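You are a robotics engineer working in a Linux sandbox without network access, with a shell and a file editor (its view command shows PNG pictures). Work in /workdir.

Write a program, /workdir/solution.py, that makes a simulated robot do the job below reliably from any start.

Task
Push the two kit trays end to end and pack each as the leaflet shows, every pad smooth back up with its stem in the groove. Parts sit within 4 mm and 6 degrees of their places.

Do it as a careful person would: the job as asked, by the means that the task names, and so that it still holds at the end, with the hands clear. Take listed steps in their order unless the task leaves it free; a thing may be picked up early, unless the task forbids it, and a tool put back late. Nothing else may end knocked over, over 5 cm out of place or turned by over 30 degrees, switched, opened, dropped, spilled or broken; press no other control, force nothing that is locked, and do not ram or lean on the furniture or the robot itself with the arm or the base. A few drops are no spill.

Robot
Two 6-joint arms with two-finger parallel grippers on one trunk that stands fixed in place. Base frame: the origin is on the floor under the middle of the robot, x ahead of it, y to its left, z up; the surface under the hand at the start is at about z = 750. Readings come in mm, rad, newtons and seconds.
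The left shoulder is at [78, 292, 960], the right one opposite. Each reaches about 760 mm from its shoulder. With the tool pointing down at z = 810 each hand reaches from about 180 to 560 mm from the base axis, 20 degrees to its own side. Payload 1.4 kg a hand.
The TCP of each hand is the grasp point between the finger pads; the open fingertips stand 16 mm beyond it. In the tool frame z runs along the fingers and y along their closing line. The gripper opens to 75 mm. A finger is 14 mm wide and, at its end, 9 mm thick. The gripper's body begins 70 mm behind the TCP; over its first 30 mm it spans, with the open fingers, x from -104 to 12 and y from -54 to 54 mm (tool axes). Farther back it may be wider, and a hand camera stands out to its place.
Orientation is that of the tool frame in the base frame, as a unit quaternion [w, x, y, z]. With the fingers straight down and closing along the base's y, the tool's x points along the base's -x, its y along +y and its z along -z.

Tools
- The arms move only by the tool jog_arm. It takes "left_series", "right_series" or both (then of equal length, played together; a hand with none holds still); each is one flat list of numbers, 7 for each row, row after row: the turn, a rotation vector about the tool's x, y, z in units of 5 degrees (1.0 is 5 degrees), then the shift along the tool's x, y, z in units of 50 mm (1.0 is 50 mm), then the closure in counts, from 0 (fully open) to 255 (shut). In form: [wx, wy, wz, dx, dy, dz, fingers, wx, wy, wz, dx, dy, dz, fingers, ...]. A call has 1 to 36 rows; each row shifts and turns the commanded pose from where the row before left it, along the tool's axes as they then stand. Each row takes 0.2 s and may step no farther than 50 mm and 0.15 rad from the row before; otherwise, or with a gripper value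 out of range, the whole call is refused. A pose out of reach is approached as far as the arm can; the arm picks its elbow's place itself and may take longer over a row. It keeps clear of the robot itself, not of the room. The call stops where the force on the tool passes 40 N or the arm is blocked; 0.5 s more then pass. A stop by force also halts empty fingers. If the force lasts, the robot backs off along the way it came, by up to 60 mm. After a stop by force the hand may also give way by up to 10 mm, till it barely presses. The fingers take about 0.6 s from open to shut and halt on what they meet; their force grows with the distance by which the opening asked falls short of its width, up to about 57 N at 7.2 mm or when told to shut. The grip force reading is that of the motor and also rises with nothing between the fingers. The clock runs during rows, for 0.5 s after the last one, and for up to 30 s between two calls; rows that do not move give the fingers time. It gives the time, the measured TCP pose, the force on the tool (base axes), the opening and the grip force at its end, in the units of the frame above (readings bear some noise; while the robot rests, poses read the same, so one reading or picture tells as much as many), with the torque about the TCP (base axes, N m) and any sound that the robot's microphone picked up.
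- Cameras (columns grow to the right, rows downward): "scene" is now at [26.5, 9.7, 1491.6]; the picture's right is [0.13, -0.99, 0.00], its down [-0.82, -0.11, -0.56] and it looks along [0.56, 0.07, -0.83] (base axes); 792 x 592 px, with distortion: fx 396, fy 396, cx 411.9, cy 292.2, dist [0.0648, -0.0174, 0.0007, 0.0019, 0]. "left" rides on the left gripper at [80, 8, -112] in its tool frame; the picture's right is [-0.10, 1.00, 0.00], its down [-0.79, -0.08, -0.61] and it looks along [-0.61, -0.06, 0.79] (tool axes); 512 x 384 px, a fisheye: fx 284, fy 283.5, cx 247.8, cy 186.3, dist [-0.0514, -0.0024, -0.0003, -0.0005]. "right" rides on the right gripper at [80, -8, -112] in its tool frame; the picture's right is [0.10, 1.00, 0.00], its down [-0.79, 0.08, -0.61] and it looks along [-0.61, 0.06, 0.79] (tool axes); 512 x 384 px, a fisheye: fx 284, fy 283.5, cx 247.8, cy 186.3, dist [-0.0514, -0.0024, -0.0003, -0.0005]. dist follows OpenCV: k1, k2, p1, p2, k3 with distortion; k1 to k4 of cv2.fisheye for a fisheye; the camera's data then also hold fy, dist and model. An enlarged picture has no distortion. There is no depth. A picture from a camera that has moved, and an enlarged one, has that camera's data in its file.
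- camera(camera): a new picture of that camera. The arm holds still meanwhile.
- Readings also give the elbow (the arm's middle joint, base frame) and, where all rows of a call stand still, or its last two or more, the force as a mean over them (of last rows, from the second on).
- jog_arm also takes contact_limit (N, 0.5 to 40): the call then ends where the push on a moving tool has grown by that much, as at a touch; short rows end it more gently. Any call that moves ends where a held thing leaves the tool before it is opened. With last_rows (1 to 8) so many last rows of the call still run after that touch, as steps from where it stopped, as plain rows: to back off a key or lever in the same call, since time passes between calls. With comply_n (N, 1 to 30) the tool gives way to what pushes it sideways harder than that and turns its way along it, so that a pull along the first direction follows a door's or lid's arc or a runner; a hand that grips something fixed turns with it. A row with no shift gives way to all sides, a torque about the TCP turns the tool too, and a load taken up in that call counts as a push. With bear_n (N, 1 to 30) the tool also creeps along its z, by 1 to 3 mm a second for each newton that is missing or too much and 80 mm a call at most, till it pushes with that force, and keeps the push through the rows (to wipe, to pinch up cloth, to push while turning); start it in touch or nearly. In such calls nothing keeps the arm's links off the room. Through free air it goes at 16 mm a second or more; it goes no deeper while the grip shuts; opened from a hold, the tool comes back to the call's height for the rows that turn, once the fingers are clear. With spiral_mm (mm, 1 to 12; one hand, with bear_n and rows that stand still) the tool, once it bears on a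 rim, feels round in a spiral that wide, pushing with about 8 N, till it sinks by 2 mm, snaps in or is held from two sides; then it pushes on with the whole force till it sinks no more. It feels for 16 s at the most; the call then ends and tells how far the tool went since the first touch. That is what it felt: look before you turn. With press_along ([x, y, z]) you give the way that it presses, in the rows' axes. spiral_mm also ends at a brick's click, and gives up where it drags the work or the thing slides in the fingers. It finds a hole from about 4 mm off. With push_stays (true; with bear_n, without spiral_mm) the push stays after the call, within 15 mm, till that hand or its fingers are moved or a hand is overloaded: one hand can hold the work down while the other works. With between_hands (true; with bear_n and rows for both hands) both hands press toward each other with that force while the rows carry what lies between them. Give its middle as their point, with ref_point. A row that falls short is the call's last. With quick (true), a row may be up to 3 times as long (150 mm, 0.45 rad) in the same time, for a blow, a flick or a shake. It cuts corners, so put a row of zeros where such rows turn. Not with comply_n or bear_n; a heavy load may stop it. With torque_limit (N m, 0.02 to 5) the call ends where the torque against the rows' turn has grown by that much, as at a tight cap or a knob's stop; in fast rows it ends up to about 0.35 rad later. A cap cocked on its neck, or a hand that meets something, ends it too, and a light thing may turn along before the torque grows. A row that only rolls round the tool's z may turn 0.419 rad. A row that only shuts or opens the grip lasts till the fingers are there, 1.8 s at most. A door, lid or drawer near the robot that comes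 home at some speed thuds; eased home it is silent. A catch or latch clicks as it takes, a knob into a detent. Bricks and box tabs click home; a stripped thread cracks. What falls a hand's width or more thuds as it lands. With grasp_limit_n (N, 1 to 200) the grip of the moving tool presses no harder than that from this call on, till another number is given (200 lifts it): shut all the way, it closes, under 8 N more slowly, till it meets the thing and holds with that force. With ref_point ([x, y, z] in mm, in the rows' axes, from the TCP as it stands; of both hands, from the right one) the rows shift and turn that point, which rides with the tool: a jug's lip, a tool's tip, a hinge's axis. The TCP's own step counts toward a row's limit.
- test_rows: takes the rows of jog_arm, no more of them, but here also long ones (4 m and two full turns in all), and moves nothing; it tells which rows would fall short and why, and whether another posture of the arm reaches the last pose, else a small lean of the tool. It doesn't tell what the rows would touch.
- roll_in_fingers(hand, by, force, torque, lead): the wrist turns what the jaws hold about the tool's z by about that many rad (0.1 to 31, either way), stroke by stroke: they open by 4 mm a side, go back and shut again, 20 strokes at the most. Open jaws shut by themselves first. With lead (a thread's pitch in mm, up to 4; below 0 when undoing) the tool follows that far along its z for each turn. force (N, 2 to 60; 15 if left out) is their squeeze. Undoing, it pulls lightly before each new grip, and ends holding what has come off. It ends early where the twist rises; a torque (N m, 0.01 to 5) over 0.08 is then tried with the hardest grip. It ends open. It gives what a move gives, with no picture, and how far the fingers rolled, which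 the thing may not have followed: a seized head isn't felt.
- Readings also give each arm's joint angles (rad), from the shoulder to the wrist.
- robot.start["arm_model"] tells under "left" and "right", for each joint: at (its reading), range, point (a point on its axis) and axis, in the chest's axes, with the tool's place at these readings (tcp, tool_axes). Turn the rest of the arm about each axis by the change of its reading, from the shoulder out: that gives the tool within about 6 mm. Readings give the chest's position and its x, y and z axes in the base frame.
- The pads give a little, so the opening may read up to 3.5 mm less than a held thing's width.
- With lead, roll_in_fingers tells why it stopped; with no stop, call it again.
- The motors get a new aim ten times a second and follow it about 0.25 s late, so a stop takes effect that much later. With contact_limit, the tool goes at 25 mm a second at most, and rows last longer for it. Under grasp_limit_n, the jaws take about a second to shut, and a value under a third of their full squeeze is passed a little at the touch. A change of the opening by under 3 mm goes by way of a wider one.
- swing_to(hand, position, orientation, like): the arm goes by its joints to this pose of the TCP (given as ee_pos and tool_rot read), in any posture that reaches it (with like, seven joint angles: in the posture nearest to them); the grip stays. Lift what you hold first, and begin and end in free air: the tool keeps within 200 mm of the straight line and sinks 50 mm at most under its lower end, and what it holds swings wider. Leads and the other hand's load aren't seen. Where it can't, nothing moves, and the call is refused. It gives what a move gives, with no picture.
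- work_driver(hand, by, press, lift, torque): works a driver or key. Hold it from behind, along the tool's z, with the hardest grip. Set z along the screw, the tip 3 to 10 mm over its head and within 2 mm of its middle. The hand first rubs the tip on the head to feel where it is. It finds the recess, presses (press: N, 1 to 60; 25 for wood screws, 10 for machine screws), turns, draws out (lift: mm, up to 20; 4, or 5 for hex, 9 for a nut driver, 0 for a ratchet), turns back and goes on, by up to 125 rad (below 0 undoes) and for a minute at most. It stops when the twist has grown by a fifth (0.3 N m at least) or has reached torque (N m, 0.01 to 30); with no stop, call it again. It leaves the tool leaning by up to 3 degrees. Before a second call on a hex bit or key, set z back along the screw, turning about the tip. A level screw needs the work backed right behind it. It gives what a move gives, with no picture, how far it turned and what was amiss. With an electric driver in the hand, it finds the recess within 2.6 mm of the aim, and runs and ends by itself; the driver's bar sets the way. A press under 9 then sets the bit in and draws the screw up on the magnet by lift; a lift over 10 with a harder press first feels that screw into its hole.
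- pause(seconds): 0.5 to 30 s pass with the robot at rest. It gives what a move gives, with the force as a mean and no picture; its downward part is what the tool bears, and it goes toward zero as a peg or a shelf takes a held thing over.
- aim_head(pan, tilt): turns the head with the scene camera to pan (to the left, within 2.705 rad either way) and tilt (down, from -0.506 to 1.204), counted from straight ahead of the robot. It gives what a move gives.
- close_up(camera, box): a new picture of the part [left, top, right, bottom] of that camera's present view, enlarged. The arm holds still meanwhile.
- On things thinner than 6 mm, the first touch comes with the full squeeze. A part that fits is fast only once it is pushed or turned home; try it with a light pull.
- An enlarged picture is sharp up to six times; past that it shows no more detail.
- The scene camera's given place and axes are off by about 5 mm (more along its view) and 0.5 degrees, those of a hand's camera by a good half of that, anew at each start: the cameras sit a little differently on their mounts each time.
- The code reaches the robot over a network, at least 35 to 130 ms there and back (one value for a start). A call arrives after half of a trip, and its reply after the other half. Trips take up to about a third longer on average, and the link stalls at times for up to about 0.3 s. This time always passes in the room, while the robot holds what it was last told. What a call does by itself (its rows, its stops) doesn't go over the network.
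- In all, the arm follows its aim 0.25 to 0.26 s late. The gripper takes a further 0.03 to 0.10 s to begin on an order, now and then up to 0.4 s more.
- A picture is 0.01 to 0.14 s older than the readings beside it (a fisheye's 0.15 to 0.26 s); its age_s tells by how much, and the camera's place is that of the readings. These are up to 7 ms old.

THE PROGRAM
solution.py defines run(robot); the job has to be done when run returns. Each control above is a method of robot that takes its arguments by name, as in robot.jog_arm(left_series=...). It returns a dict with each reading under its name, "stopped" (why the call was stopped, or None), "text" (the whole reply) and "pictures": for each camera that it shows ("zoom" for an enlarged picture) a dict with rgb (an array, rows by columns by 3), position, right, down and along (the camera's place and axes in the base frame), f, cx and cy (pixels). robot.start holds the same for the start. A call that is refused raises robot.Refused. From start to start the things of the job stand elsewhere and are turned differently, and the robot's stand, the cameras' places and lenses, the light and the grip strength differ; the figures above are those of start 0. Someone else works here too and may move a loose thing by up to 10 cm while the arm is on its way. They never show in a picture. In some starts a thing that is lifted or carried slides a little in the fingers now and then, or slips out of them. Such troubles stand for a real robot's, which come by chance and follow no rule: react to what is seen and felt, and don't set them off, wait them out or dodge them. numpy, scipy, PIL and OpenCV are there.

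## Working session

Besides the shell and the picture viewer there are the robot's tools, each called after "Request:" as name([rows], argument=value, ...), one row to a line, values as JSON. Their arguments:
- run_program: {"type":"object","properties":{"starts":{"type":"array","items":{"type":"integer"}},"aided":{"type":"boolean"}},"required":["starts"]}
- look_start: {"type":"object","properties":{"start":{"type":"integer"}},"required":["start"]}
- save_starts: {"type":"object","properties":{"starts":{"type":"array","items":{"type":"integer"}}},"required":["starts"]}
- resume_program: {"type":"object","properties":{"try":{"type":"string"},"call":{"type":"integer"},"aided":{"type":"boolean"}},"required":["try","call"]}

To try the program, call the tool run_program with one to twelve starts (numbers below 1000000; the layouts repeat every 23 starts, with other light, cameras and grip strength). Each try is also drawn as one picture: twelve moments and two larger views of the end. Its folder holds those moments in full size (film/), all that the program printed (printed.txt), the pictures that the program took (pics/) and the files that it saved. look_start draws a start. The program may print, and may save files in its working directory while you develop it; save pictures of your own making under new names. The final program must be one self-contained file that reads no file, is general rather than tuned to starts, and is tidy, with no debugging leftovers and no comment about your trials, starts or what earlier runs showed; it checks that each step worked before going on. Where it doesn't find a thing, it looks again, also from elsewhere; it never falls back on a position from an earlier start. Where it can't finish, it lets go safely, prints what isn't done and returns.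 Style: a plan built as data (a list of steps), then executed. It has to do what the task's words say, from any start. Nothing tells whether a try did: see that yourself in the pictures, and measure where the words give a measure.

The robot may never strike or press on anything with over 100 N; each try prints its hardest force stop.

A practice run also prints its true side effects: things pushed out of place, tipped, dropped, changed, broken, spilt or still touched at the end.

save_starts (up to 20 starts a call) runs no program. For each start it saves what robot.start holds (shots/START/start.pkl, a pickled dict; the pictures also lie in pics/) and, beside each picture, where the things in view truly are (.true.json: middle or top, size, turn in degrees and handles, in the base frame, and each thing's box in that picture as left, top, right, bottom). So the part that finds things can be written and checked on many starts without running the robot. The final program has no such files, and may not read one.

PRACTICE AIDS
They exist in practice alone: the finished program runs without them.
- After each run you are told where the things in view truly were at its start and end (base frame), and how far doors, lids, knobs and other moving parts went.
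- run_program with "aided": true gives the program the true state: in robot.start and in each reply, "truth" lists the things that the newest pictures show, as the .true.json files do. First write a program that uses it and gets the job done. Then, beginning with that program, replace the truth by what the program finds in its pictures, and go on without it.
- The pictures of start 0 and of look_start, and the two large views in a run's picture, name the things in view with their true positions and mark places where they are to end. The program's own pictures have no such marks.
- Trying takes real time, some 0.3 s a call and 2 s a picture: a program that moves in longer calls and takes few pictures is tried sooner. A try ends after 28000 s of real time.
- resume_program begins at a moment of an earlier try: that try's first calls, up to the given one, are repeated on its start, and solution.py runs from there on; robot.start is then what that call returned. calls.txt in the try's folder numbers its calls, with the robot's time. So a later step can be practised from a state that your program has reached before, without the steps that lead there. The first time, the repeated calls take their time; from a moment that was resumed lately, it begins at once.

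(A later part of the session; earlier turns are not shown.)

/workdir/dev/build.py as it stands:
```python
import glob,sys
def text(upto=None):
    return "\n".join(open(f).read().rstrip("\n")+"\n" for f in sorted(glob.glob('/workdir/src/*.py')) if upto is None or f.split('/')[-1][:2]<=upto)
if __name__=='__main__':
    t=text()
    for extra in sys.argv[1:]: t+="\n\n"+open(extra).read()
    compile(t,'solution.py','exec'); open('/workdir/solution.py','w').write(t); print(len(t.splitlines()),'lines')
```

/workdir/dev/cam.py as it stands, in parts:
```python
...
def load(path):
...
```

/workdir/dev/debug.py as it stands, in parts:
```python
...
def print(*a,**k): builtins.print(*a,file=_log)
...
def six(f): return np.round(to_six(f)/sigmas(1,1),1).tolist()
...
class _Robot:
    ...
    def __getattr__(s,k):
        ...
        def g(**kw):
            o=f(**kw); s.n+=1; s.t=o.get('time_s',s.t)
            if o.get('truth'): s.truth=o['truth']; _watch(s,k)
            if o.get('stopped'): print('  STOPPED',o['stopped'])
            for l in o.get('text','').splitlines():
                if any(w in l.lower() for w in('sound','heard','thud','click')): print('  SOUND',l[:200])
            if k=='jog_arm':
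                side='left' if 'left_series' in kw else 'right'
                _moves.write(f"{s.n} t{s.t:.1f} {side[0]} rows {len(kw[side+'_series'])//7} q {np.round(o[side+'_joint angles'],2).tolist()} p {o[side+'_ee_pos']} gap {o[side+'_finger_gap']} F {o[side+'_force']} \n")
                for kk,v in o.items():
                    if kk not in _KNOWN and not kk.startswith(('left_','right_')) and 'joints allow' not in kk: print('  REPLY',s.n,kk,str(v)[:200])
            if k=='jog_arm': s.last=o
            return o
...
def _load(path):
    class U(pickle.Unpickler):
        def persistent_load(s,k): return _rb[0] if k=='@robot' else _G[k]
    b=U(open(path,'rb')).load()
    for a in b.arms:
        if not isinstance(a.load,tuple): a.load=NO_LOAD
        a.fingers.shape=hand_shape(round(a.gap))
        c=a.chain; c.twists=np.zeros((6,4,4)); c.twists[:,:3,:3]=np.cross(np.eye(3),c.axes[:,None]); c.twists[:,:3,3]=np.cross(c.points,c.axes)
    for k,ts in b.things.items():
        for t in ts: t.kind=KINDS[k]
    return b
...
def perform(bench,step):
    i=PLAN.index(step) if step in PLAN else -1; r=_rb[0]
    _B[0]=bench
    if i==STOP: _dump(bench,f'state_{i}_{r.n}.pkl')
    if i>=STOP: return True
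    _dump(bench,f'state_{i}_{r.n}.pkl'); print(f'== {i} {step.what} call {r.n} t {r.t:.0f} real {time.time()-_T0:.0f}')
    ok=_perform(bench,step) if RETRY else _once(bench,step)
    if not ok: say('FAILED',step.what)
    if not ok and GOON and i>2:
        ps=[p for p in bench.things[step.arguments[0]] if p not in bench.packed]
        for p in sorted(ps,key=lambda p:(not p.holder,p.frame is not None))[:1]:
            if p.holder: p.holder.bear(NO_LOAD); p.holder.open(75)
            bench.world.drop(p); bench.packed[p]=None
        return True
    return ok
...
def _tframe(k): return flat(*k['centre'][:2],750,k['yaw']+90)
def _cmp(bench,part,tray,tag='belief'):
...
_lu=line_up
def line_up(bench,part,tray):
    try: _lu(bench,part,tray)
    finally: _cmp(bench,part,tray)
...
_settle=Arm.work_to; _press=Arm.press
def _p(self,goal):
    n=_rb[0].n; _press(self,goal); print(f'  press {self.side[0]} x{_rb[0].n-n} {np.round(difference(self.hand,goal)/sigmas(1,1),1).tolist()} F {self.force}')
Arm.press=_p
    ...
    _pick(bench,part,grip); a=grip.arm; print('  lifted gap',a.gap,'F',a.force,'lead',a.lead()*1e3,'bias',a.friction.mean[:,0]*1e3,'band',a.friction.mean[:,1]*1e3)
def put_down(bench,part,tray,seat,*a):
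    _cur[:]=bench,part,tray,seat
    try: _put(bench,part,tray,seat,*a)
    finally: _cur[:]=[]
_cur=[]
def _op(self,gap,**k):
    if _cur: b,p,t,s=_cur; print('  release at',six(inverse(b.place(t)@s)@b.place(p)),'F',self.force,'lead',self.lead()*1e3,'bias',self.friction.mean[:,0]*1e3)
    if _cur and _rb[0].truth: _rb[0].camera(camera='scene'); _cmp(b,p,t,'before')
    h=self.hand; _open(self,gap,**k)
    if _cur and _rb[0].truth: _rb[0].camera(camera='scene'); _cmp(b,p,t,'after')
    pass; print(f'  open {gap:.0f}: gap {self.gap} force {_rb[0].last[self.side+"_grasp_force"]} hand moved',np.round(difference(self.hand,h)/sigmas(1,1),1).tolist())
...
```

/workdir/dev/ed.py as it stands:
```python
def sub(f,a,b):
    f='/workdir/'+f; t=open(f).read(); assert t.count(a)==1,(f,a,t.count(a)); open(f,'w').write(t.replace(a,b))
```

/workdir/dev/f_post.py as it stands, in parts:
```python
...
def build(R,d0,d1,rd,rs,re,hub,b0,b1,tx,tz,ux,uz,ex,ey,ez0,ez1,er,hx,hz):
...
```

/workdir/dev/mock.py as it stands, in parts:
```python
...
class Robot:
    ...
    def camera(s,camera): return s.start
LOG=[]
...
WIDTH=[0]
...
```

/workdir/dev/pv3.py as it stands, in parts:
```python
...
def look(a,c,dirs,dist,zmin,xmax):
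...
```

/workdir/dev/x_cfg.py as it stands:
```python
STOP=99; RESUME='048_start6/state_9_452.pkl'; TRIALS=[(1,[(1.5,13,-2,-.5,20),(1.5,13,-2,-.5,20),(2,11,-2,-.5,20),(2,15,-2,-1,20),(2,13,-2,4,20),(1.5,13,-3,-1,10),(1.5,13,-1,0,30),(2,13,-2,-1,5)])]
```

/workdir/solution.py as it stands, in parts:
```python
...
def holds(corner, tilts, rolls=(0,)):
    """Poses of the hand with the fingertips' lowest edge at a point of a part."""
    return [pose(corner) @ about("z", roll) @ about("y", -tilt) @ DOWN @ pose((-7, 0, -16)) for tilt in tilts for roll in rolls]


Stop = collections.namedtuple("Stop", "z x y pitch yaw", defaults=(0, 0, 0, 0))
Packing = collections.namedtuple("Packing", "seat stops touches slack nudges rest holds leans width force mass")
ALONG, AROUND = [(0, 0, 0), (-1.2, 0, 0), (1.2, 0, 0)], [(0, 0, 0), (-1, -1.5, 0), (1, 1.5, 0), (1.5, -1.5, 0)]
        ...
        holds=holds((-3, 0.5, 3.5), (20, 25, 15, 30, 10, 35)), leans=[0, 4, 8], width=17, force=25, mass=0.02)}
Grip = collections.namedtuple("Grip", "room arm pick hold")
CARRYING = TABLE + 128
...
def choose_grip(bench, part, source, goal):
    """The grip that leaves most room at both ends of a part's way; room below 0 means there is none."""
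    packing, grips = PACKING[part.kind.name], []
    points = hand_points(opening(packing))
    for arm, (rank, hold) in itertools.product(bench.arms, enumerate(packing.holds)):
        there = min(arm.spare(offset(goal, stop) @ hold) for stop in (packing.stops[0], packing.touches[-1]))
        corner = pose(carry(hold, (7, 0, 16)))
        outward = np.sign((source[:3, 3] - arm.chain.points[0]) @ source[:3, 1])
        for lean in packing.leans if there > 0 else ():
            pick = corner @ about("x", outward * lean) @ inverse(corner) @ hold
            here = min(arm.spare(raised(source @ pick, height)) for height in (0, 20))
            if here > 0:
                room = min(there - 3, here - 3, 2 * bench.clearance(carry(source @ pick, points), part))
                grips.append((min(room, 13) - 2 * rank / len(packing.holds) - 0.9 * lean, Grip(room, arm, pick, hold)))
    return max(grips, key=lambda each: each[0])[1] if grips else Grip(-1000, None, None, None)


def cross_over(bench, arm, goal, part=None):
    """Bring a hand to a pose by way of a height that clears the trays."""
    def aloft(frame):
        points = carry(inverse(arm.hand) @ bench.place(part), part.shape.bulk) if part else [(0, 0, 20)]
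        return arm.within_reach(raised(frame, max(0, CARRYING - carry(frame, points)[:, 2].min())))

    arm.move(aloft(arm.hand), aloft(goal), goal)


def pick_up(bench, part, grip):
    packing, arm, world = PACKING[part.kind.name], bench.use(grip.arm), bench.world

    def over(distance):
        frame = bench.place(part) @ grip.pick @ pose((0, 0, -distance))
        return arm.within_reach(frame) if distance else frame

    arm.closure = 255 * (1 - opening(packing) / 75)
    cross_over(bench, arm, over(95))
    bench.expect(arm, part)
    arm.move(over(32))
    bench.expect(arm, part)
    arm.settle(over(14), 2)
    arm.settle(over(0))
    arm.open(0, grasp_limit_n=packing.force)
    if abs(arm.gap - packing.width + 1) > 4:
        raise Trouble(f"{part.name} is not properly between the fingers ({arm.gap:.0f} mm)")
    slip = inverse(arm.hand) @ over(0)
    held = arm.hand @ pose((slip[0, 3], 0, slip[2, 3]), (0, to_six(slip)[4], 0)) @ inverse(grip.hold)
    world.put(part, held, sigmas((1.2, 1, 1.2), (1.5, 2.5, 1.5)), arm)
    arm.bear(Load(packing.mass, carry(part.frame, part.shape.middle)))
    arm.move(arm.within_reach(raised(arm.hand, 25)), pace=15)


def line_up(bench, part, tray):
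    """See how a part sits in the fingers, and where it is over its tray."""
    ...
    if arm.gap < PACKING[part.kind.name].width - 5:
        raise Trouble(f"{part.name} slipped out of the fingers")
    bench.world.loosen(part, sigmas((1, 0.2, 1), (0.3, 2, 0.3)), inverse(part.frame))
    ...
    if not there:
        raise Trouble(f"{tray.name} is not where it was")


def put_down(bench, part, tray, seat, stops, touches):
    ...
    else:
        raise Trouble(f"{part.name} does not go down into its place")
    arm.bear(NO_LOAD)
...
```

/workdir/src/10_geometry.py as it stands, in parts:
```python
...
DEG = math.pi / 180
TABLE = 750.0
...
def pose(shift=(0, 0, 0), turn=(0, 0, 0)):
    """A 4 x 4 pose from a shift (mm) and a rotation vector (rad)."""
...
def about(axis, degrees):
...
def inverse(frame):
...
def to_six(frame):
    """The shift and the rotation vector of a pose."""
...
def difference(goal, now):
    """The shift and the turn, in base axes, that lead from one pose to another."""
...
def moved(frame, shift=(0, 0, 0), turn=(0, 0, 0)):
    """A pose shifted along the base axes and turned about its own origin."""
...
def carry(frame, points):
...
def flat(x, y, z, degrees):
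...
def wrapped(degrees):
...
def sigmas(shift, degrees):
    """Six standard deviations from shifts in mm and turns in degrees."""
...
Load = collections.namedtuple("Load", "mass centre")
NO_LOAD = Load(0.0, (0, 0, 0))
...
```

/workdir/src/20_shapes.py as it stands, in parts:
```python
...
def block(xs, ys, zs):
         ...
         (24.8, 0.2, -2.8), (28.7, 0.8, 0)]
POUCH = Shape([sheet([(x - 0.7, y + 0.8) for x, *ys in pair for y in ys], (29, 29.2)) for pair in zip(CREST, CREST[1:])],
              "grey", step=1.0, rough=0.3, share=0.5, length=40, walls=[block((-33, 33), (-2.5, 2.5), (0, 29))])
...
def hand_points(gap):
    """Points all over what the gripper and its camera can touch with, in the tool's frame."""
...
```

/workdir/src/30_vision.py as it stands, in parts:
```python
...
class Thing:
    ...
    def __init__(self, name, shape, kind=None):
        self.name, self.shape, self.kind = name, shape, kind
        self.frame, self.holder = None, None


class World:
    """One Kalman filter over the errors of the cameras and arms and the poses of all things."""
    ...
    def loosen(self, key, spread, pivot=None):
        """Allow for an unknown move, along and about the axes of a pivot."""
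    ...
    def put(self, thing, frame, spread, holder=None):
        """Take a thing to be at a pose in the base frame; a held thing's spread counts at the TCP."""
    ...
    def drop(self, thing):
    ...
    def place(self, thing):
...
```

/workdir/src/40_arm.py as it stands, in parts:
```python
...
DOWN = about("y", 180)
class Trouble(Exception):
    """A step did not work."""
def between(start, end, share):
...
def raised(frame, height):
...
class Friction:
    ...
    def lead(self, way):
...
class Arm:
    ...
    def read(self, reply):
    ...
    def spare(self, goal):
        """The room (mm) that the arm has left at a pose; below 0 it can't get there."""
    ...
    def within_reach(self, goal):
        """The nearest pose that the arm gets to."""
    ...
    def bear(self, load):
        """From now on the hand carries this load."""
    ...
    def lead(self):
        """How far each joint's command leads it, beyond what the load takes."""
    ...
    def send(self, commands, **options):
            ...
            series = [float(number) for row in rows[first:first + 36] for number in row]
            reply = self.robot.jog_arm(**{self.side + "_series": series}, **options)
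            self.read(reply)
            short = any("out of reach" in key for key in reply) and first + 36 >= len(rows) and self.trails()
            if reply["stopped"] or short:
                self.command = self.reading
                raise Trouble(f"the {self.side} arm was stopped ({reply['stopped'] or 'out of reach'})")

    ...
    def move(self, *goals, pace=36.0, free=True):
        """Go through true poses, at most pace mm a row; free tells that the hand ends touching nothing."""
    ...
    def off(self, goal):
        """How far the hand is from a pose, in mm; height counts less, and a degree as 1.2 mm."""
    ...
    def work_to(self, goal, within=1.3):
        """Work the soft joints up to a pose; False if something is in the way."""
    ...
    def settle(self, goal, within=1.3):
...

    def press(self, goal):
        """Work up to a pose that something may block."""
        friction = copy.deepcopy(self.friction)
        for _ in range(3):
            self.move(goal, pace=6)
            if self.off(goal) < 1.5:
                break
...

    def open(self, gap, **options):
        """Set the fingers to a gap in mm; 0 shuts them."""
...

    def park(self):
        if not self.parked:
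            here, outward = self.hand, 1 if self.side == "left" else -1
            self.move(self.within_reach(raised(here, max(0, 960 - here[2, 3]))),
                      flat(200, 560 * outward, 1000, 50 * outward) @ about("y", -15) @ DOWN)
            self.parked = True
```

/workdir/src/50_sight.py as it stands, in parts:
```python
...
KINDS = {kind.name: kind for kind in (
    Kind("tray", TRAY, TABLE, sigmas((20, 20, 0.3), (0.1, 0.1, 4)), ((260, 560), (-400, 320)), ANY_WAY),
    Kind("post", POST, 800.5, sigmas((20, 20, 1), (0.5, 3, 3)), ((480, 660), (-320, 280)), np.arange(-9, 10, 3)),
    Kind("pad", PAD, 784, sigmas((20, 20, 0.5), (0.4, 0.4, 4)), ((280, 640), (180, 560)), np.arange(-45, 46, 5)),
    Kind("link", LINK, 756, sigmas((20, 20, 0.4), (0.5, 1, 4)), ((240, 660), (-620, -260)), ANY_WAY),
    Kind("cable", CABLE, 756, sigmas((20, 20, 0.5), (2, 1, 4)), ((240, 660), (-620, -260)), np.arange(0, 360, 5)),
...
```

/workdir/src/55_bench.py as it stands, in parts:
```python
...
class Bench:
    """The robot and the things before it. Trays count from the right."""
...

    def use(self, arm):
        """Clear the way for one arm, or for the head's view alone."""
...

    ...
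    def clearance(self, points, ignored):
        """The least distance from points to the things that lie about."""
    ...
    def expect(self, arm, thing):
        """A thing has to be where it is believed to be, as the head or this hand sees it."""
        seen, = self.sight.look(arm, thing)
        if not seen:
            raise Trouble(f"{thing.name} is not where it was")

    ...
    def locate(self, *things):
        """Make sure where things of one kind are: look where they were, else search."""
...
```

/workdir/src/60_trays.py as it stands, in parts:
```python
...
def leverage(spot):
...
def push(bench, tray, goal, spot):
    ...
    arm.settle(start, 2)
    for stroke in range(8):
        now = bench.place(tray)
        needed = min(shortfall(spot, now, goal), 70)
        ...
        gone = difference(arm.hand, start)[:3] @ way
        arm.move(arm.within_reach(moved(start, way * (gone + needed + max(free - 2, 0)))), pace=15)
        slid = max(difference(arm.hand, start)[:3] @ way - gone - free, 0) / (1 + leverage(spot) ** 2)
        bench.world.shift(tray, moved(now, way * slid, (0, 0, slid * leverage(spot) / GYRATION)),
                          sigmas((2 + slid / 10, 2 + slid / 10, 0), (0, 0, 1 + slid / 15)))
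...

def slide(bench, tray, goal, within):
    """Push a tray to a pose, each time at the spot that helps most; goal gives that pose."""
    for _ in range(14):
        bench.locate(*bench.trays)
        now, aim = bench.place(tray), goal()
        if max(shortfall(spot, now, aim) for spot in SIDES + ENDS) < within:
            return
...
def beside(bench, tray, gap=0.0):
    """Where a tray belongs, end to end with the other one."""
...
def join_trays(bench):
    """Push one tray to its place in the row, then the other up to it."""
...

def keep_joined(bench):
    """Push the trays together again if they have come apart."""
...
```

```bash
cd /workdir; cat > src/70_parts.py <<'EOF'

# ---------------------------------------------------------------- packing the parts
# seat: a part's place in its tray; stops: the offsets from there through which it is brought in free air;
# touches: those that follow, where it may bear on the tray, the last being as near as the fingers get;
# slack: how far short of that it may be let go; nudges: shifts to try if it sticks; rest: where on a tray
# it can lie for a new grip; holds: the ways to hold it, best first; leans: how far the hand may lean
# sideways as it takes it; width: of what is gripped; force: the squeeze; mass: in kg.

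def holds(corner, tilts, rolls=(0,)):
    """Poses of the hand with the fingertips' lowest edge at a point of a part."""
    return [pose(corner) @ about("z", roll) @ about("y", -tilt) @ DOWN @ pose((-7, 0, -16)) for tilt in tilts for roll in rolls]


def pouch_seat(pitch):
    """How a pouch lies at a pitch: on the post's shaft, and against the tray's near wall."""
    sin, cos = math.sin(pitch * DEG), math.cos(pitch * DEG)
    x = 33 * cos + 30 * sin - 62.5
    return pose((x, -76.7, 53.3 + (19.1 + (x + 10) * sin) / cos)) @ about("y", -pitch)


Stop = collections.namedtuple("Stop", "z x y pitch yaw", defaults=(0, 0, 0, 0))
Packing = collections.namedtuple("Packing", "seat stops touches slack nudges rest holds leans width force mass")
ALONG, AROUND = [(0, 0, 0), (-1.2, 0, 0), (1.2, 0, 0)], [(0, 0, 0), (-1, -1.5, 0), (1, 1.5, 0), (-1.5, 1.5, 0)]
POUCH_PITCH = 13
PACKING = {
    "post": Packing(
        seat=pose((-10.6, 1.5, 53.3)) @ about("y", -3),
        stops=[Stop(100), Stop(68), Stop(34), Stop(10)], touches=[Stop(2)], slack=7, nudges=AROUND, rest=None,
        holds=holds((0.5, 44.9, 22), (38, 40, 35, 30)) + holds((-5, 44.9, 25), (38, 40, 42, 44)), leans=[0],
        width=24, force=200, mass=0.37),
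    "link": Packing(
        seat=pose((44.7, -40.5, 74)),
        stops=[Stop(34), Stop(19)], touches=[Stop(11, y=0.6)], slack=5, nudges=AROUND, rest=pose((-48, -20, 100)),
        holds=holds((0, 0, 9.2), (15, 20, 25, 10, 30, 5, 35, 40, 45), (90, -90)), leans=[0],
        width=17, force=40, mass=0.05),
    "pad": Packing(
        seat=pose((14, -27.8, 95)),
        stops=[Stop(22, x=-2.5, pitch=6.5), Stop(8, x=-2.5, pitch=6.5)],
        touches=[Stop(5, x=-2.5, pitch=6.5), Stop(5, x=2.5, pitch=6.5), Stop(2.3, x=2, pitch=2.5)], slack=5,
        nudges=ALONG, rest=None,
        holds=holds((-62.5, 0, 2.5), (30, 35, 40, 45, 50)) + holds((-65, 0, 2.5), (24, 18)) + holds((-66.5, 0, 2.5), (12, 6)),
        leans=[0], width=8.4, force=200, mass=0.08),
    "pouch": Packing(
        seat=pouch_seat(POUCH_PITCH),
        stops=[Stop(z, x=-2, pitch=10) for z in (38, 26, 16)], touches=[Stop(7.3, pitch=3), Stop(5.3, x=-4, pitch=3)],
        slack=5, nudges=AROUND, rest=None,
        holds=holds((24, 0, 24.5), (0, -5, 5)), leans=[0, 3, 6, 9, 12, 15, 18], width=6, force=40, mass=0.01),
    "cable": Packing(
        seat=pose((13, 88, 71)) @ about("y", 10.5),
        stops=[Stop(46), Stop(31)], touches=[Stop(27, y=-0.5)], slack=5, nudges=AROUND, rest=pose((14, -27.8, 104.5)),
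        holds=holds((-3, 0.5, 3.5), (20, 25, 15, 30, 10, 35, 5, 0)), leans=[0, 4, 8], width=17, force=25, mass=0.02)}
Grip = collections.namedtuple("Grip", "room arm pick hold")
CARRYING = TABLE + 128


def opening(packing):
    return packing.width + 20


def offset(seat, stop):
    return moved(seat, (stop.x, stop.y, stop.z), (0, stop.pitch * DEG, stop.yaw * DEG))


def room_at(arm, packing, goal, hold):
    """The room that an arm has left as it brings a part to a pose."""
    return min(arm.spare(offset(goal, stop) @ hold) for stop in (packing.stops[0], packing.touches[-1])) - 3


def choose_grip(bench, part, source, goal):
    """The grip that leaves most room at both ends of a part's way; room below 0 means there is none."""
    packing, grips = PACKING[part.kind.name], []
    points = hand_points(opening(packing))
    for arm, (rank, hold) in itertools.product(bench.arms, enumerate(packing.holds)):
        there = room_at(arm, packing, goal, hold)
        corner = pose(carry(hold, (7, 0, 16)))
        outward = np.sign((source[:3, 3] - arm.chain.points[0]) @ source[:3, 1])
        for lean in packing.leans if there > -3 else ():
            pick = corner @ about("x", outward * lean) @ inverse(corner) @ hold
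            here = min(arm.spare(raised(source @ pick, height)) for height in (0, 20)) - 3
            if here > -3:
                room = min(there, here, 2 * bench.clearance(carry(source @ pick, points), part))
                failures = sum(np.allclose(pick, failed, atol=0.1) for failed in part.failed_picks)
                grips.append((min(room, 13) - 2 * rank / len(packing.holds) - 0.9 * lean - 3 * failures,
                              Grip(room, arm, pick, hold)))
    return max(grips, key=lambda each: each[0])[1] if grips else Grip(-1000, None, None, None)


def cross_over(bench, arm, goal, part=None):
    """Bring a hand to a pose by way of a height that clears the trays."""
    def aloft(frame):
        points = carry(inverse(arm.hand) @ bench.place(part), part.shape.bulk) if part else [(0, 0, 20)]
        return arm.within_reach(raised(frame, max(0, CARRYING - carry(frame, points)[:, 2].min())))

    arm.move(aloft(arm.hand), aloft(goal), goal)


def pick_up(bench, part, grip):
    packing, arm, world = PACKING[part.kind.name], bench.use(grip.arm), bench.world

    def over(distance):
        frame = bench.place(part) @ grip.pick @ pose((0, 0, -distance))
        return arm.within_reach(frame) if distance else frame

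    arm.closure = 255 * (1 - opening(packing) / 75)
    cross_over(bench, arm, over(95))
    bench.expect(arm, part)
    part.failed_picks.append(grip.pick)
    arm.move(over(32))
    bench.expect(arm, part)
    arm.settle(over(14), 2)
    arm.settle(over(0))
    arm.open(0, grasp_limit_n=packing.force)
    if abs(arm.gap - packing.width + 1) > 4:
        raise Trouble(f"{part.name} is not properly between the fingers ({arm.gap:.0f} mm)")
    part.failed_picks, part.origin = [], bench.place(part)
    slip = inverse(arm.hand) @ over(0)
    held = arm.hand @ pose((slip[0, 3], 0, slip[2, 3]), (0, to_six(slip)[4], 0)) @ inverse(grip.hold)
    world.put(part, held, sigmas((1.2, 1, 1.2), (1.5, 2.5, 1.5)), arm)
    arm.bear(Load(packing.mass, carry(part.frame, part.shape.middle)))
    arm.move(arm.within_reach(raised(arm.hand, 25)), pace=15)


def line_up(bench, part, tray):
    """See how a part sits in the fingers, and where it is over its tray; tells whether each was seen."""
    arm = part.holder
    if arm.gap < PACKING[part.kind.name].width - 4:
        raise Trouble(f"{part.name} slipped out of the fingers")
    bench.world.loosen(part, sigmas((1, 0.2, 1), (0.3, 2, 0.3)), inverse(part.frame))
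    return [any(seen) for seen in zip(bench.sight.look(arm, part, tray), bench.sight.look(None, part, tray))]


def let_go(bench, part, frame, spread):
    """Open the fingers a little, so that a part comes to lie at about a pose, and lift them clear."""
    arm = part.holder
    bench.world.put(part, frame, spread)
    arm.bear(NO_LOAD)
    arm.open(PACKING[part.kind.name].width + 5)
    arm.move(arm.within_reach(raised(arm.hand, 22)), pace=10)


def put_down(bench, part, tray, seat, stops, touches):
    packing, arm = PACKING[part.kind.name], bench.use(part.holder)

    def over(stop, nudge=(0, 0, 0)):
        return bench.place(tray) @ pose(nudge) @ offset(seat, stop) @ inverse(bench.place(part)) @ arm.hand

    def lower(nudge):
        for stop in stops:
            if not arm.work_to(over(stop, nudge)):
                return False
        for stop in touches:
            arm.press(over(stop, nudge))
        return (arm.hand - over(touches[-1]))[2, 3] < packing.slack

    cross_over(bench, arm, arm.within_reach(raised(over(stops[0]), 25)), part)
    line_up(bench, part, tray)
    for nudge in packing.nudges:
        arm.settle(over(stops[0], nudge), 2)
        if not line_up(bench, part, tray)[1]:
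            raise Trouble(f"{tray.name} is not where it was")
        if lower(nudge):
            break
    else:
        raise Trouble(f"{part.name} does not go down into its place")
    for _ in range(2 if len(touches) == 1 else 0):
        line_up(bench, part, tray)
        miss = difference(over(touches[0]), arm.hand)
        if abs(miss[1]) < 1.2:
            break
        arm.press(moved(arm.hand, (0, miss[1], 0)), within=0.9)
    let_go(bench, part, bench.place(tray) @ seat, sigmas(2.5, 4))
    arm.closure = 0
    arm.move(arm.within_reach(raised(arm.hand, 60)))


def fetch(bench, kind, goal):
    """Take a loose part of a kind, so that it gets to a pose or else to a rest on the way there."""
    packing = PACKING[kind]
    loose = [part for part in bench.things[kind] if part not in bench.packed]
    grips = {part: choose_grip(bench, part, bench.place(part), goal) for part in loose}
    part = max(loose, key=lambda each: min(grips[each].room, 10) - 0.01 * np.linalg.norm((bench.place(each) - goal)[:3, 3]))
    grip = grips[part]
    if grip.room < 0 and packing.rest is not None:
        rests = [bench.place(stand) @ packing.rest for stand in bench.trays]
        firsts = [choose_grip(bench, part, bench.place(part), rest) for rest in rests]
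        grip = max((first._replace(room=min(first.room, choose_grip(bench, part, rest, goal).room))
                    for first, rest in zip(firsts, rests)), key=lambda each: each.room)
    if grip.room < 0:
        raise Trouble(f"there is no grip that takes {part.name} to its tray")
    pick_up(bench, part, grip)
    return part


def pack(bench, kind, index):
    """Put one part of a kind into a tray, with a new grip on the way if need be."""
    def room_to(frame):
        return room_at(part.holder, packing, frame, inverse(bench.place(part)) @ part.holder.hand)

    def room_via(stand):
        rest = bench.place(stand) @ packing.rest
        return min(room_to(rest), choose_grip(bench, part, rest, goal).room)

    packing, tray = PACKING[kind], bench.trays[index]
    if bench.content(tray, kind):
        return
    part = next((part for part in bench.things[kind] if part.holder), None)
    if not part:
        keep_joined(bench)
    goal = bench.place(tray) @ packing.seat
    part = part or fetch(bench, kind, goal)
    if packing.rest is not None and room_to(goal) < -1:
        put_down(bench, part, max(bench.trays, key=room_via), packing.rest, [Stop(16), Stop(4)], [Stop(1), Stop(0)])
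        part = fetch(bench, kind, goal)
    arm = part.holder
    try:
        put_down(bench, part, tray, packing.seat, packing.stops, packing.touches)
    finally:
        if not part.holder:
            bench.packed[part] = tray
    if kind != "pouch":
        bench.sight.look(arm, tray, part)
        bench.sight.look(None, *bench.trays, part)


# ---------------------------------------------------------------- setting the pouches straight

def pinch(depth):
    """The hand's pose on a pouch that it pinches by the far corner, from above."""
    return holds((25, 0, 31.7 - depth), (-12,))[0]


def gauge_pouch(bench, arm, part, tray):
    """The pitch of a packed pouch, as a hand's camera sees it from above and from the side."""
    bench.world.put(part, bench.place(tray) @ pouch_seat(19), sigmas(0, 0))
    bench.world.loosen(part, sigmas((1.2, 2.5, 1.2), (3, 7, 3)), pose((0, 0, 15)))
    arm.closure = 255 * (1 - 16 / 75)
    for aside, height in ((0, 25), (80, 55)):
        cross_over(bench, arm, moved(bench.place(tray) @ pouch_seat(19) @ pinch(0), (0, aside, height)))
        bench.expect(arm, tray)
        bench.expect(arm, part)
    return -to_six(inverse(bench.place(tray)) @ bench.place(part))[4] / DEG


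def reset_pouch(bench, arm, part, tray, pitch):
    """Pinch a packed pouch, turn it to a pitch, and set it down against the wall."""
    def over(x, z, turn=pitch):
        return bench.place(tray) @ pose((x, 0, z)) @ pouch_seat(turn) @ inverse(bench.place(part)) @ arm.hand

    cross_over(bench, arm, raised(bench.place(part) @ pinch(2), 22))
    for depth in (2, 3, 4):
        arm.settle(raised(bench.place(part) @ pinch(depth), 8))
        arm.work_to(bench.place(part) @ pinch(depth), 0.7)
        arm.open(0, grasp_limit_n=PACKING["pouch"].force)
        if 3 < arm.gap < 9:
            break
        arm.open(16)
    else:
        return
    bench.world.put(part, bench.place(part), sigmas(0.5, 0.5), arm)
    try:
        arm.move(between(raised(arm.hand, 4), over(1, 4), 0.5), pace=3)
        arm.work_to(over(0.5, 3))
        arm.work_to(over(-2, 2), 2)
        arm.press(over(-2, -0.5))
    finally:
        let_go(bench, part, bench.place(tray) @ pouch_seat(pitch), sigmas(2, 4))


def straighten_pouch(bench, index):
    """Let go, a pouch tips back on the shaft; bring it to the leaflet's slant."""
    arm, tray = bench.use(bench.arms[index]), bench.trays[index]
    part, aim = bench.content(tray, "pouch"), POUCH_PITCH - 2
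    for attempt in range(6):
        miss = gauge_pouch(bench, arm, part, tray) - POUCH_PITCH
        if abs(miss) < 3 + attempt / 3:
            return
        aim -= np.clip(miss, -4, 4) / 3 if attempt else 0
        reset_pouch(bench, arm, part, tray, aim)
    raise Trouble(f"{part.name} does not keep its slant")
EOF
cat > src/90_plan.py <<'EOF'

# ---------------------------------------------------------------- the plan

Step = collections.namedtuple("Step", "what action arguments")
BOTH = ((1, "left"), (0, "right"))


def packing_steps(*kinds):
    return [Step(f"pack a {kind} into the {side} tray", pack, (kind, index)) for kind in kinds for index, side in BOTH]


def pouch_steps(verb):
    return [Step(f"{verb} the {side} pouch", straighten_pouch, (index,)) for index, side in BOTH]


PLAN = [Step("find everything", survey, ()),
        Step("turn the trays the same way round", turn_trays, ()),
        Step("push the trays end to end", join_trays, ()),
        *packing_steps("post", "link", "pad", "pouch"),
        *pouch_steps("straighten"),
        *packing_steps("cable"),
        Step("check that the trays still stand end to end", check_row, ()),
        *pouch_steps("check")]


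def recover(bench):
    """After trouble: get the hands clear, and see afresh where things are."""
    for arm in bench.arms:
        part = bench.held(arm)
        if part and arm.gap < PACKING[part.kind.name].width - 4:
            bench.world.drop(part)
            arm.bear(NO_LOAD)
        if not bench.held(arm) and not arm.parked and arm.closure > 254 and arm.gap > 2:
            arm.open(arm.gap + 6)
        arm.park()
    for things in bench.things.values():
        loose = [thing for thing in things if thing not in bench.packed and not thing.holder]
        if loose:
            bench.locate(*loose)
    follow_trays(bench)


def perform(bench, step):
    """Try a step a few times; True if it worked."""
    for attempt in range(4):
        try:
            if attempt:
                recover(bench)
            step.action(bench, *step.arguments)
            return True
        except Trouble as trouble:
            print(f"{step.what}: {trouble}")
    return False


def put_back(bench, arm):
    """Return a part that is still in the hand to where it was taken."""
    part = bench.held(arm)
    if part:
        bench.use(arm)
        goal = part.origin @ inverse(bench.place(part)) @ arm.hand
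        cross_over(bench, arm, arm.within_reach(raised(goal, 25)), part)
        arm.press(arm.within_reach(raised(goal, 1)))
        let_go(bench, part, part.origin, sigmas(3, 5))


def withdraw(bench):
    """Leave both hands empty and clear of the work."""
    for action, arm in itertools.product((put_back, lambda _, each: each.park()), bench.arms):
        try:
            action(bench, arm)
        except Trouble as trouble:
            print("while clearing the hands:", trouble)


def run(robot):
    bench = Bench(robot)
    for number, step in enumerate(PLAN):
        if not perform(bench, step):
            print("not done:", "; ".join(left.what for left in PLAN[number:]))
            break
    withdraw(bench)
EOF
cd dev; python - <<'EOF'
from ed import sub
sub('src/20_shapes.py','(29, 29.2))','(28.2, 28.4))')
sub('src/30_vision.py','''        self.frame, self.holder = None, None


class World''','''        self.frame, self.holder, self.origin, self.failed_picks = None, None, None, []


class World''')
sub('src/40_arm.py','''    def press(self, goal):
        """Work up to a pose that something may block."""
        friction = copy.deepcopy(self.friction)
        for _ in range(3):
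            self.move(goal, pace=6)
            if self.off(goal) < 1.5:''','''    def press(self, goal, within=1.5):
        """Work up to a pose that something may block."""
        friction = copy.deepcopy(self.friction)
        for _ in range(3):
            self.move(goal, pace=6)
            if self.off(goal) < within:''')
sub('src/40_arm.py','''            reply = self.robot.jog_arm(**{self.side + "_series": series}, **options)
''','''            try:
                reply = self.robot.jog_arm(**{self.side + "_series": series}, **options)
            except self.robot.Refused as refusal:
                self.command = self.reading
                raise Trouble(f"a move of the {self.side} arm was refused ({refusal})") from refusal
''')
sub('src/40_arm.py','''    def park(self):
        if not self.parked:
            here, outward = self.hand, 1 if self.side == "left" else -1
            self.move(self.within_reach(raised(here, max(0, 960 - here[2, 3]))),
                      flat(200, 560 * outward, 1000, 50 * outward) @ about("y", -15) @ DOWN)
            self.parked = True''','''    def park(self):
        """Get out of the way; a hand that holds something stays over the table."""
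        if not self.parked:
            here, outward = self.hand, 1 if self.side == "left" else -1
            aside = flat(200, 560 * outward, 1000, 50 * outward) @ about("y", -15) @ DOWN
            if self.load.mass:
                aside = self.within_reach(moved(here, (400, 430 * outward, 960) - here[:3, 3]))
            self.move(self.within_reach(raised(here, max(0, 960 - here[2, 3]))), aside)
            self.parked = True''')
sub('src/55_bench.py','''    def use(self, arm):''','''    def content(self, tray, kind):
        """The part of a kind that is packed in a tray, if any."""
        return next((part for part in self.things[kind] if self.packed.get(part) is tray), None)

    def use(self, arm):''')
sub('src/55_bench.py','''        seen, = self.sight.look(arm, thing)
        if not seen:
''','''        if not (self.sight.look(arm, thing)[0] or self.sight.look(arm, thing)[0]):
''')
sub('src/60_trays.py','''    for stroke in range(8):
        now = bench.place(tray)''','''    extra = 0
    for stroke in range(8):
        now = bench.place(tray)''')
sub('src/60_trays.py','''        arm.move(arm.within_reach(moved(start, way * (gone + needed + max(free - 2, 0)))), pace=15)
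        slid = max(difference(arm.hand, start)[:3] @ way - gone - free, 0) / (1 + leverage(spot) ** 2)
''','''        stroke = needed + max(free - 2, 0)
        arm.move(arm.within_reach(moved(start, way * (gone + stroke + extra))), pace=15, free=False)
        advance = difference(arm.hand, start)[:3] @ way - gone
        extra = np.clip(extra + min(0.8 * (stroke - advance) + (advance < 0.3), 3), 0, 14)
        slid = max(advance - free, 0) / (1 + leverage(spot) ** 2)
''')
sub('src/60_trays.py','for stroke in range(8):','for _ in range(10):')
sub('src/60_trays.py','''        bench.locate(*bench.trays)
        now, aim''','''        bench.locate(*bench.trays)
        follow_trays(bench)
        now, aim''')
sub('src/60_trays.py','''def slide(bench''','''def follow_trays(bench):
    """Packed parts go where their trays go."""
    for part, tray in bench.packed.items():
        bench.world.put(part, bench.place(tray) @ PACKING[part.kind.name].seat, sigmas(2, 3))


def slide(bench''')
s=open('../src/60_trays.py').read(); i=s.index('def keep_joined')
open('../src/60_trays.py','w').write(s[:i]+'''def parting(bench):
    """How far the trays are from standing end to end, in mm."""
    return max(np.linalg.norm((beside(bench, tray) - bench.place(tray))[:2, 3]) for tray in bench.trays)


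def keep_joined(bench, within=6):
    """Push the trays together again if they have come apart."""
    if parting(bench) > within:
        bench.use(None)
        bench.locate(*bench.trays)
    if parting(bench) > within:
        join_trays(bench)


def check_row(bench):
    bench.use(None)
    bench.locate(*bench.trays)
    keep_joined(bench, 3.2)
''')
EOF
grep -n "NO_LOAD =" ../src/*.py; cat mock.py | head -60
```

```text
../src/10_geometry.py:101:NO_LOAD = Load(0.0, (0, 0, 0))
"""kinematic mock: perfect vision, ideal joints"""
from S import *
import sys,traceback
G=globals()
def things_of(n):
    out=[]
    for f in glob.glob(f'/workdir/shots/{n}/pics/*.true.json'):
        for t in json.load(open(f))['things']:
            if not any(u['name']==t['name'] and u['centre']==t['centre'] for u in out): out.append(t)
    return out
MID={'tray':(0,0,51),'post':(7.5,0,1),'link':(0,0,8),'pad':(-11,0,4),'pouch':(0,0,15),'cable':(3.5,1.7,8.5)}
NAME={'tray':'kit tray','post':'kit post','link':'kit link arm','pad':'kit charging pad','pouch':'kit screw pouch','cable':'kit cable bundle'}
def frame(kind,t):
    h=t['yaw']+(90 if kind in('tray','link','pad') else 0)
    f=flat(*t['centre'],h)@pose(-np.array(MID[kind],float)); f[2,3]=KINDS[kind].height; return f
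class Robot:
    class Refused(Exception): pass
    def __init__(s,n): s.start=pickle.load(open(f'/workdir/shots/{n}/start.pkl','rb')); s.T=things_of(n); s.rows=0; s.calls=0; s.low=[]
    def aim_head(s,**k): pass
    def camera(s,camera): return s.start
LOG=[]
def send(self,commands,**o):
    r=self.robot; r.rows+=len(commands)+1; r.calls+=1
    for c in commands:
        sp=self.chain.posture(c)[1]
        if sp<-3: LOG.append(f'path short {self.side} {sp:.0f} at {c[:3,3].round()}'); break
    self.command=self.reading=commands[-1]; self.angles=self.chain.posture(self.reading)[0]
    self.gap=75*(1-self.closure/255)
    if 'grasp_limit_n' in o: self.gap=WIDTH[0]-.5
    elif self.closure>254 and any(t.holder is self and t.kind for t in self.world.things): self.gap=WIDTH[0]-.5
WIDTH=[0]
Arm.send=send; Arm.droop=lambda s,r:np.zeros(6); Friction.lead=lambda s,w:np.zeros(6); Friction.learn=lambda *a:None; Friction.way=lambda s,l:np.zeros(6)
Sight.look=lambda s,arm,*things:[True]*len(things)
def find(s,things,*a,**k):
    kind=things[0].kind
    for th,t in zip(things,[t for t in s.robot.T if t['name']==NAME[kind.name]]): s.world.put(th,frame(kind.name,t),kind.spread)
    return [t for t in things if t.frame is None]
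Sight.find=find
_pick=pick_up; _push=push
def pick_up(bench,part,grip,*a):
    WIDTH[0]=PACKING[part.kind.name].width
    LOG.append(f'{part.kind.name}:{grip.arm.side[0]}{grip.room:.0f}/{-to_six(grip.hold@inverse(DOWN)@about("z",0))[4]/DEG:.0f}'); return _pick(bench,part,grip,*a)
def push(*a):
    LOG.append('p'); return _push(*a)
import S; S.pick_up=pick_up; S.push=push
def one(n,hook=None):
    LOG.clear(); r=Robot(n); b=Bench(r)
    for i,st in enumerate(PLAN):
        if hook: hook(b,i)
        try: st.action(b,*st.arguments)
        except Trouble as e:
            tb=traceback.extract_tb(sys.exc_info()[2]); LOG.append(f'\n   FAIL {st.what}: {e} @'+'>'.join(f'{f.name}:{f.lineno}' for f in tb[1:-1])+'\n')
            if i<3: break
            for t in b.world.things[:]:
                if t.holder and t.kind: b.world.drop(t); b.packed[t]=b.trays[0]
            b.use(None)
    print(n,'calls',r.calls,'rows',r.rows,' '.join(LOG),flush=True); return b
if __name__=='__main__':
    for n in (map(int,sys.argv[1:]) if sys.argv[1:] else range(23)): one(n)
```

```bash
cd /workdir/dev; python - <<'EOF'
from ed import sub
P='src/70_parts.py'
sub(P,'"seat stops touches slack nudges rest holds leans width force mass")','"seat stops touches slack checks nudges rest holds leans width force mass")')
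sub(P,'slack=7, nudges','slack=7, checks=2, nudges')
sub(P,'y=0.6)], slack=5, nudges=AROUND, rest=pose((-48, -20, 100)),','y=0.6)], slack=5, checks=2,\n        nudges=AROUND, rest=pose((-48, -20, 100)),')
sub(P,'''pitch=2.5)], slack=5,
        nudges''','''pitch=2.5)], slack=5,
        checks=0, nudges''')
sub(P,'        slack=5, nudges=AROUND, rest=None,','        slack=5, checks=0, nudges=AROUND, rest=None,')
sub(P,'y=-0.5)], slack=5, nudges=AROUND, rest=pose((14, -27.8, 104.5)),','y=-0.5)], slack=5, checks=2,\n        nudges=AROUND, rest=pose((14, -27.8, 104.5)),')
sub(P,'''# slack: how far short of that it may be let go; nudges: shifts to try if it sticks; rest: where on a tray
# it can lie for a new grip; holds: the ways to hold it, best first; leans: how far the hand may lean
# sideways as it takes it; width: of what is gripped; force: the squeeze; mass: in kg.''','''# slack: how far short of that it may be let go; checks: how often its place along the tray is checked there;
# nudges: shifts to try if it sticks; rest: where on a tray it can lie for a new grip; holds: the ways to hold
# it, best first; leans: how far the hand may lean sideways as it takes it; width: of what is gripped;
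# force: the squeeze; mass: in kg.''')
sub(P,'''def put_down(bench, part, tray, seat, stops, touches):
    packing, arm = PACKING[part.kind.name], bench.use(part.holder)
''','''def put_down(bench, part, tray, packing):
    arm, (seat, stops, touches) = bench.use(part.holder), packing[:3]
''')
sub(P,'''range(2 if len(touches) == 1 else 0):''','range(packing.checks):')
sub(P,'miss = difference(over(touches[0]), arm.hand)','miss = difference(over(touches[-1]), arm.hand)')
sub(P,'''        put_down(bench, part, max(bench.trays, key=room_via), packing.rest, [Stop(16), Stop(4)], [Stop(1), Stop(0)])
''','''        resting = packing._replace(seat=packing.rest, stops=[Stop(16), Stop(4)], touches=[Stop(0)], checks=0)
        put_down(bench, part, max(bench.trays, key=room_via), resting)
''')
sub(P,'put_down(bench, part, tray, packing.seat, packing.stops, packing.touches)','put_down(bench, part, tray, packing)')
sub(P,'''    for attempt in range(6):
        miss = gauge_pouch(bench, arm, part, tray) - POUCH_PITCH
        if abs(miss) < 3 + attempt / 3:
            return
''','''    for attempt in range(5):
        miss = gauge_pouch(bench, arm, part, tray) - POUCH_PITCH
        if abs(miss) < 3.3 + attempt / 3:
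            return
''')
P='src/90_plan.py'
sub(P,'''Step = collections.namedtuple("Step", "what action arguments")''','''# The steps after a vital one depend on it.
Step = collections.namedtuple("Step", "what action arguments vital", defaults=((), True))''')
sub(P,'straighten_pouch, (index,))','straighten_pouch, (index,), vital=False)')
sub(P,'survey, ())','survey)'); sub(P,'turn_trays, ())','turn_trays)'); sub(P,'join_trays, ())','join_trays)'); sub(P,'check_row, ())','check_row, vital=False)')
sub(P,'for attempt in range(4):','for attempt in range(5 if step.vital else 2):')
sub(P,'''        if not perform(bench, step):
            print("not done:", "; ".join(left.what for left in PLAN[number:]))
            break
''','''        if not perform(bench, step):
            print("not done:", "; ".join(left.what for left in (PLAN[number:] if step.vital else [step])))
            if step.vital:
                break
''')
P='dev/debug.py'
sub(P,"            o=f(**kw); s.n+=1;","            if s.n>1500: raise RuntimeError('too many calls')\n            o=f(**kw); s.n+=1;")
sub(P,"for t in ts: t.kind=KINDS[k]","for t in ts: t.kind=KINDS[k]; t.__dict__.setdefault('failed_picks',[]); t.__dict__.setdefault('origin',None); t.shape=KINDS[k].shape")
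sub(P,"    if not ok and GOON and i>2:","    if not ok and GOON and i>2 and step.action is not pack: return True\n    if not ok and GOON and i>2:")
sub(P,'''def put_down(bench,part,tray,seat,*a):
    _cur[:]=bench,part,tray,seat
    try: _put(bench,part,tray,seat,*a)''','''def put_down(bench,part,tray,packing):
    _cur[:]=bench,part,tray,packing.seat
    try: _put(bench,part,tray,packing)''')
sub(P,"    try: _lu(bench,part,tray)","    try: return _lu(bench,part,tray)")
sub(P,'''def _p(self,goal):
    n=_rb[0].n; _press(self,goal);''','''def _p(self,goal,**k):
    n=_rb[0].n; _press(self,goal,**k);''')
sub(P,"if _cur: b,p,t,s=_cur; print('  release at',six(inverse(b.place(t)@s)@b.place(p)),'F',self.force,'lead',self.lead()*1e3,'bias',self.friction.mean[:,0]*1e3)\n    if _cur and _rb[0].truth: _rb[0].camera(camera='scene'); _cmp(b,p,t,'before')","if _cur: b,p,t,s=_cur")
open('debug.py','a').write('''
_lg=let_go
def let_go(b,p,frame,spread):
    t=min(b.trays,key=lambda t:np.linalg.norm((b.place(t)-b.place(p))[:3,3]))
    print('  release at',six(inverse(frame)@b.place(p)),'F',p.holder.force)
    if _rb[0].truth: _rb[0].camera(camera='scene'); _cmp(b,p,t,'before')
    _lg(b,p,frame,spread)
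_gp=gauge_pouch
def _ptrue(b,tray):
    r=_rb[0]
    if not r.truth: return ''
    r.camera(camera='scene'); T=r.truth; tp=b.place(tray)
    k=min([t for t in T if t['name']=='kit tray'],key=lambda t:np.linalg.norm(np.subtract(t['centre'],tp[:3,3])))
    ps=[(carry(inverse(_tframe(k)),t['centre']),t) for t in T if 'pouch' in t['name']]
    ps=[p for p in ps if abs(p[0][1])<118 and abs(p[0][0])<80]
    if not ps: return 'hidden'
    c,t=ps[0]; e=t['foot_top_z'][1]-t['foot_top_z'][0]; p=math.degrees(math.asin(min(e/72.5,1))-math.atan2(30,66))
    return 'true %.0f,%.0f,%.0f p%.0f y%.0f l%d'%(*(c-(-27.3,-76.7,84.5)),p,wrapped(t['yaw']-k['yaw']-90),t['tilt']-90)
def gauge_pouch(b,arm,part,tray):
    p=_gp(b,arm,part,tray); rel=inverse(b.place(tray))@b.place(part); s=six(rel)
    print(' GAUGE %s %.0f,%.0f,%.0f p%.1f y%.0f l%.0f'%(arm.side[0],*(carry(rel,(0,0,15))-(-27.3,-76.7,84.5)),p,s[5],s[3]),_ptrue(b,tray)); return p
''')
EOF
cat > go.sh <<'EOF'
#!/bin/bash
# usage: go.sh STOP [RUN/state_file] [extra python]
cd /workdir; { echo "STOP=$1"; [ -n "$2" ] && echo "RESUME='$2'"; echo "$3"; } > dev/x_cfg.py; python dev/build.py dev/debug.py dev/x_cfg.py
EOF
python - <<'EOF'
from ed import sub
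sub('dev/mock.py',"if 'grasp_limit_n' in o: self.gap=WIDTH[0]-.5","if 'grasp_limit_n' in o: self.gap=WIDTH[0]-.5 if WIDTH[0]!=0 else 5")
sub('dev/mock.py',"import S; S.pick_up","_gp=gauge_pouch; _n=[0]\ndef gauge_pouch(*a):\n    WIDTH[0]=6; p=_gp(*a); _n[0]+=1; return p if _n[0]%2 else 13\nimport S; S.gauge_pouch=gauge_pouch; S.pick_up")
EOF
timeout 500 python mock.py 3 5 6 9 18 2>&1 | cut -c1-400
```

```text
Traceback (most recent call last):
  File "/workdir/dev/mock.py", line 62, in <module>
    for n in (map(int,sys.argv[1:]) if sys.argv[1:] else range(23)): one(n)
                                                                     ~~~^^^
  File "/workdir/dev/mock.py", line 53, in one
    try: st.action(b,*st.arguments)
         ~~~~~~~~~^^^^^^^^^^^^^^^^^
  File "/workdir/src/70_parts.py", line 278, in straighten_pouch
    miss = gauge_pouch(bench, arm, part, tray) - POUCH_PITCH
           ~~~~~~~~~~~^^^^^^^^^^^^^^^^^^^^^^^^
  File "/workdir/dev/mock.py", line 47, in gauge_pouch
    WIDTH[0]=6; p=_gp(*a); _n[0]+=1; return p if _n[0]%2 else 13
                  ~~~^^^^
  File "/workdir/src/70_parts.py", line 238, in gauge_pouch
    bench.world.put(part, bench.place(tray) @ pouch_seat(19), sigmas(0, 0))
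    ~~~~~~~~~~~~~~~^^^^^^^^^^^^^^^^^^^^^^^^^^^^^^^^^^^^^^^^^^^^^^^^^^^^^^^^
  File "/workdir/src/30_vision.py", line 287, in put
    thing.frame, thing.holder = inverse(self.hand(holder)) @ frame if holder else frame, holder
    ^^^^^^^^^^^
AttributeError: 'NoneType' object has no attribute 'frame' and no __dict__ for setting new attributes
```

```bash
cd /workdir/dev; python - <<'EOF'
from ed import sub
sub('dev/mock.py',"b.packed[t]=b.trays[0]","b.packed[t]=b.trays[st.arguments[-1]]")
sub('dev/mock.py',"        except Trouble as e:","        except AttributeError: LOG.append('skip'); continue\n        except Trouble as e:")
EOF
timeout 550 python mock.py 3 5 6 9 18 2>&1 | cut -c1-400
```

```text
3 calls 211 rows 1610 p p p p p p post:l23/38 post:r27/38 link:r14/8 link:l23/24 link:r31/12 pad:l42/30 pad:l17/45 
   FAIL pack a pouch into the left tray: there is no grip that takes pouch 1 to its tray @pack:213
 pouch:r19/5 skip skip skip skip
5 calls 262 rows 1902 p p p p p post:l19/30 post:r19/30 link:r11/8 link:r16/12 pad:l21/12 pad:l15/30 pouch:r28/-0 pouch:r16/5 cable:r25/20 cable:l35/20 cable:r90/20
6 calls 272 rows 2004 p p p p p p p post:l23/38 post:r31/38 link:r20/20 link:r27/12 pad:l19/30 pad:l18/40 pouch:r17/5 pouch:r12/-0 path short right -4 at [ 568. -464.  918.] cable:r13/10 cable:l13/35 cable:r68/20
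9 calls 180 rows 1300 p p p p p p post:l17/38 post:r17/38 link:r15/24 link:r34/12 pad:l13/24 pad:l29/30 
   FAIL pack a pouch into the left tray: there is no grip that takes pouch 1 to its tray @pack:213
 pouch:r40/-0 skip skip skip skip
18 calls 202 rows 1524 p p p p p p p post:l17/38 post:r7/40 link:r20/35 link:r17/12 pad:l45/30 pad:l20/35 
   FAIL pack a pouch into the left tray: there is no grip that takes pouch 1 to its tray @pack:213
 pouch:r13/-0 skip skip skip skip
```

```bash
cd /workdir/dev; python - <<'EOF'
from ed import sub
sub('src/70_parts.py','holds((24, 0, 24.5), (0, -5, 5))','holds((24, 0, 24.5), (0, 5, -5, 10, 15, 20))')
EOF
(timeout 570 python mock.py 0 1 2 3 4 7 8 9 10 11 > /tmp/m1 2>&1 &  timeout 570 python mock.py 12 13 14 15 16 17 18 19 20 21 22 > /tmp/m2 2>&1; wait); cat /tmp/m1 /tmp/m2 | sed -E 's/ (p )+/ /; s/(post|link|pad):\S+ //g; s/calls.*rows [0-9]+//' | cut -c1-200
```

```text
0  pouch:r15/20 pouch:r15/20 cable:r17/15 cable:l17/35 cable:r6/20
1  pouch:r22/10 pouch:r17/15 cable:r18/30 cable:l35/20 cable:r53/20
2  pouch:r20/20 pouch:r12/20 cable:r25/20 cable:l35/20 cable:r72/20
3  pouch:r11/20 pouch:r15/20 cable:r16/30 cable:l35/20 cable:r39/20
4  pouch:r8/20 pouch:r13/10 cable:r9/20 cable:l9/35 cable:r22/25
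7  pouch:r31/-0 pouch:r14/15 cable:r33/20 cable:l35/20 cable:r31/20
8  pouch:r15/15 pouch:r12/20 cable:r19/20 cable:l19/35 cable:r79/20
9  pouch:r26/15 pouch:r16/10 cable:r16/20 cable:l18/30 cable:r13/20
10  pouch:r9/20 pouch:r16/15 cable:r18/20 cable:l20/35 cable:r5/20
11  pouch:r16/20 pouch:r14/15 cable:r24/20 cable:l35/20 cable:r66/20
12  pouch:r26/-0 pouch:r17/5 cable:r16/20 cable:l35/20 cable:r87/20
13  pouch:r11/20 pouch:r16/20 cable:r24/35 cable:l35/20 cable:r27/20
14  pouch:r20/15 pouch:r17/15 cable:r23/20 cable:l23/30 cable:r39/20
15  pouch:r13/-0 pouch:r14/-0 cable:r16/20 cable:l16/20 cable:r76/20
16  pouch:r9/20 pouch:r16/10 cable:r20/20 cable:l20/35 cable:r16/25
17  pouch:r9/20 pouch:r16/10 cable:r20/20 cable:l20/35 cable:r22/25
18  pouch:r9/20 pouch:r17/-0 cable:r21/5 cable:l21/35 cable:r16/35
19  pouch:r17/20 pouch:r13/20 cable:r18/20 cable:l18/35 cable:r26/25
20  pouch:r22/10 pouch:r15/20 cable:r18/30 cable:l35/20 cable:r52/20
21  pouch:r19/20 pouch:r13/5 cable:r16/20 cable:l16/35 cable:r19/20
22  pouch:r13/20 pouch:r18/20 cable:r24/35 cable:l35/20 cable:r24/20
```

```bash
cd /workdir; dev/go.sh 99 "" "RETRY=True; GOON=True"
```

```text
1934 lines
```

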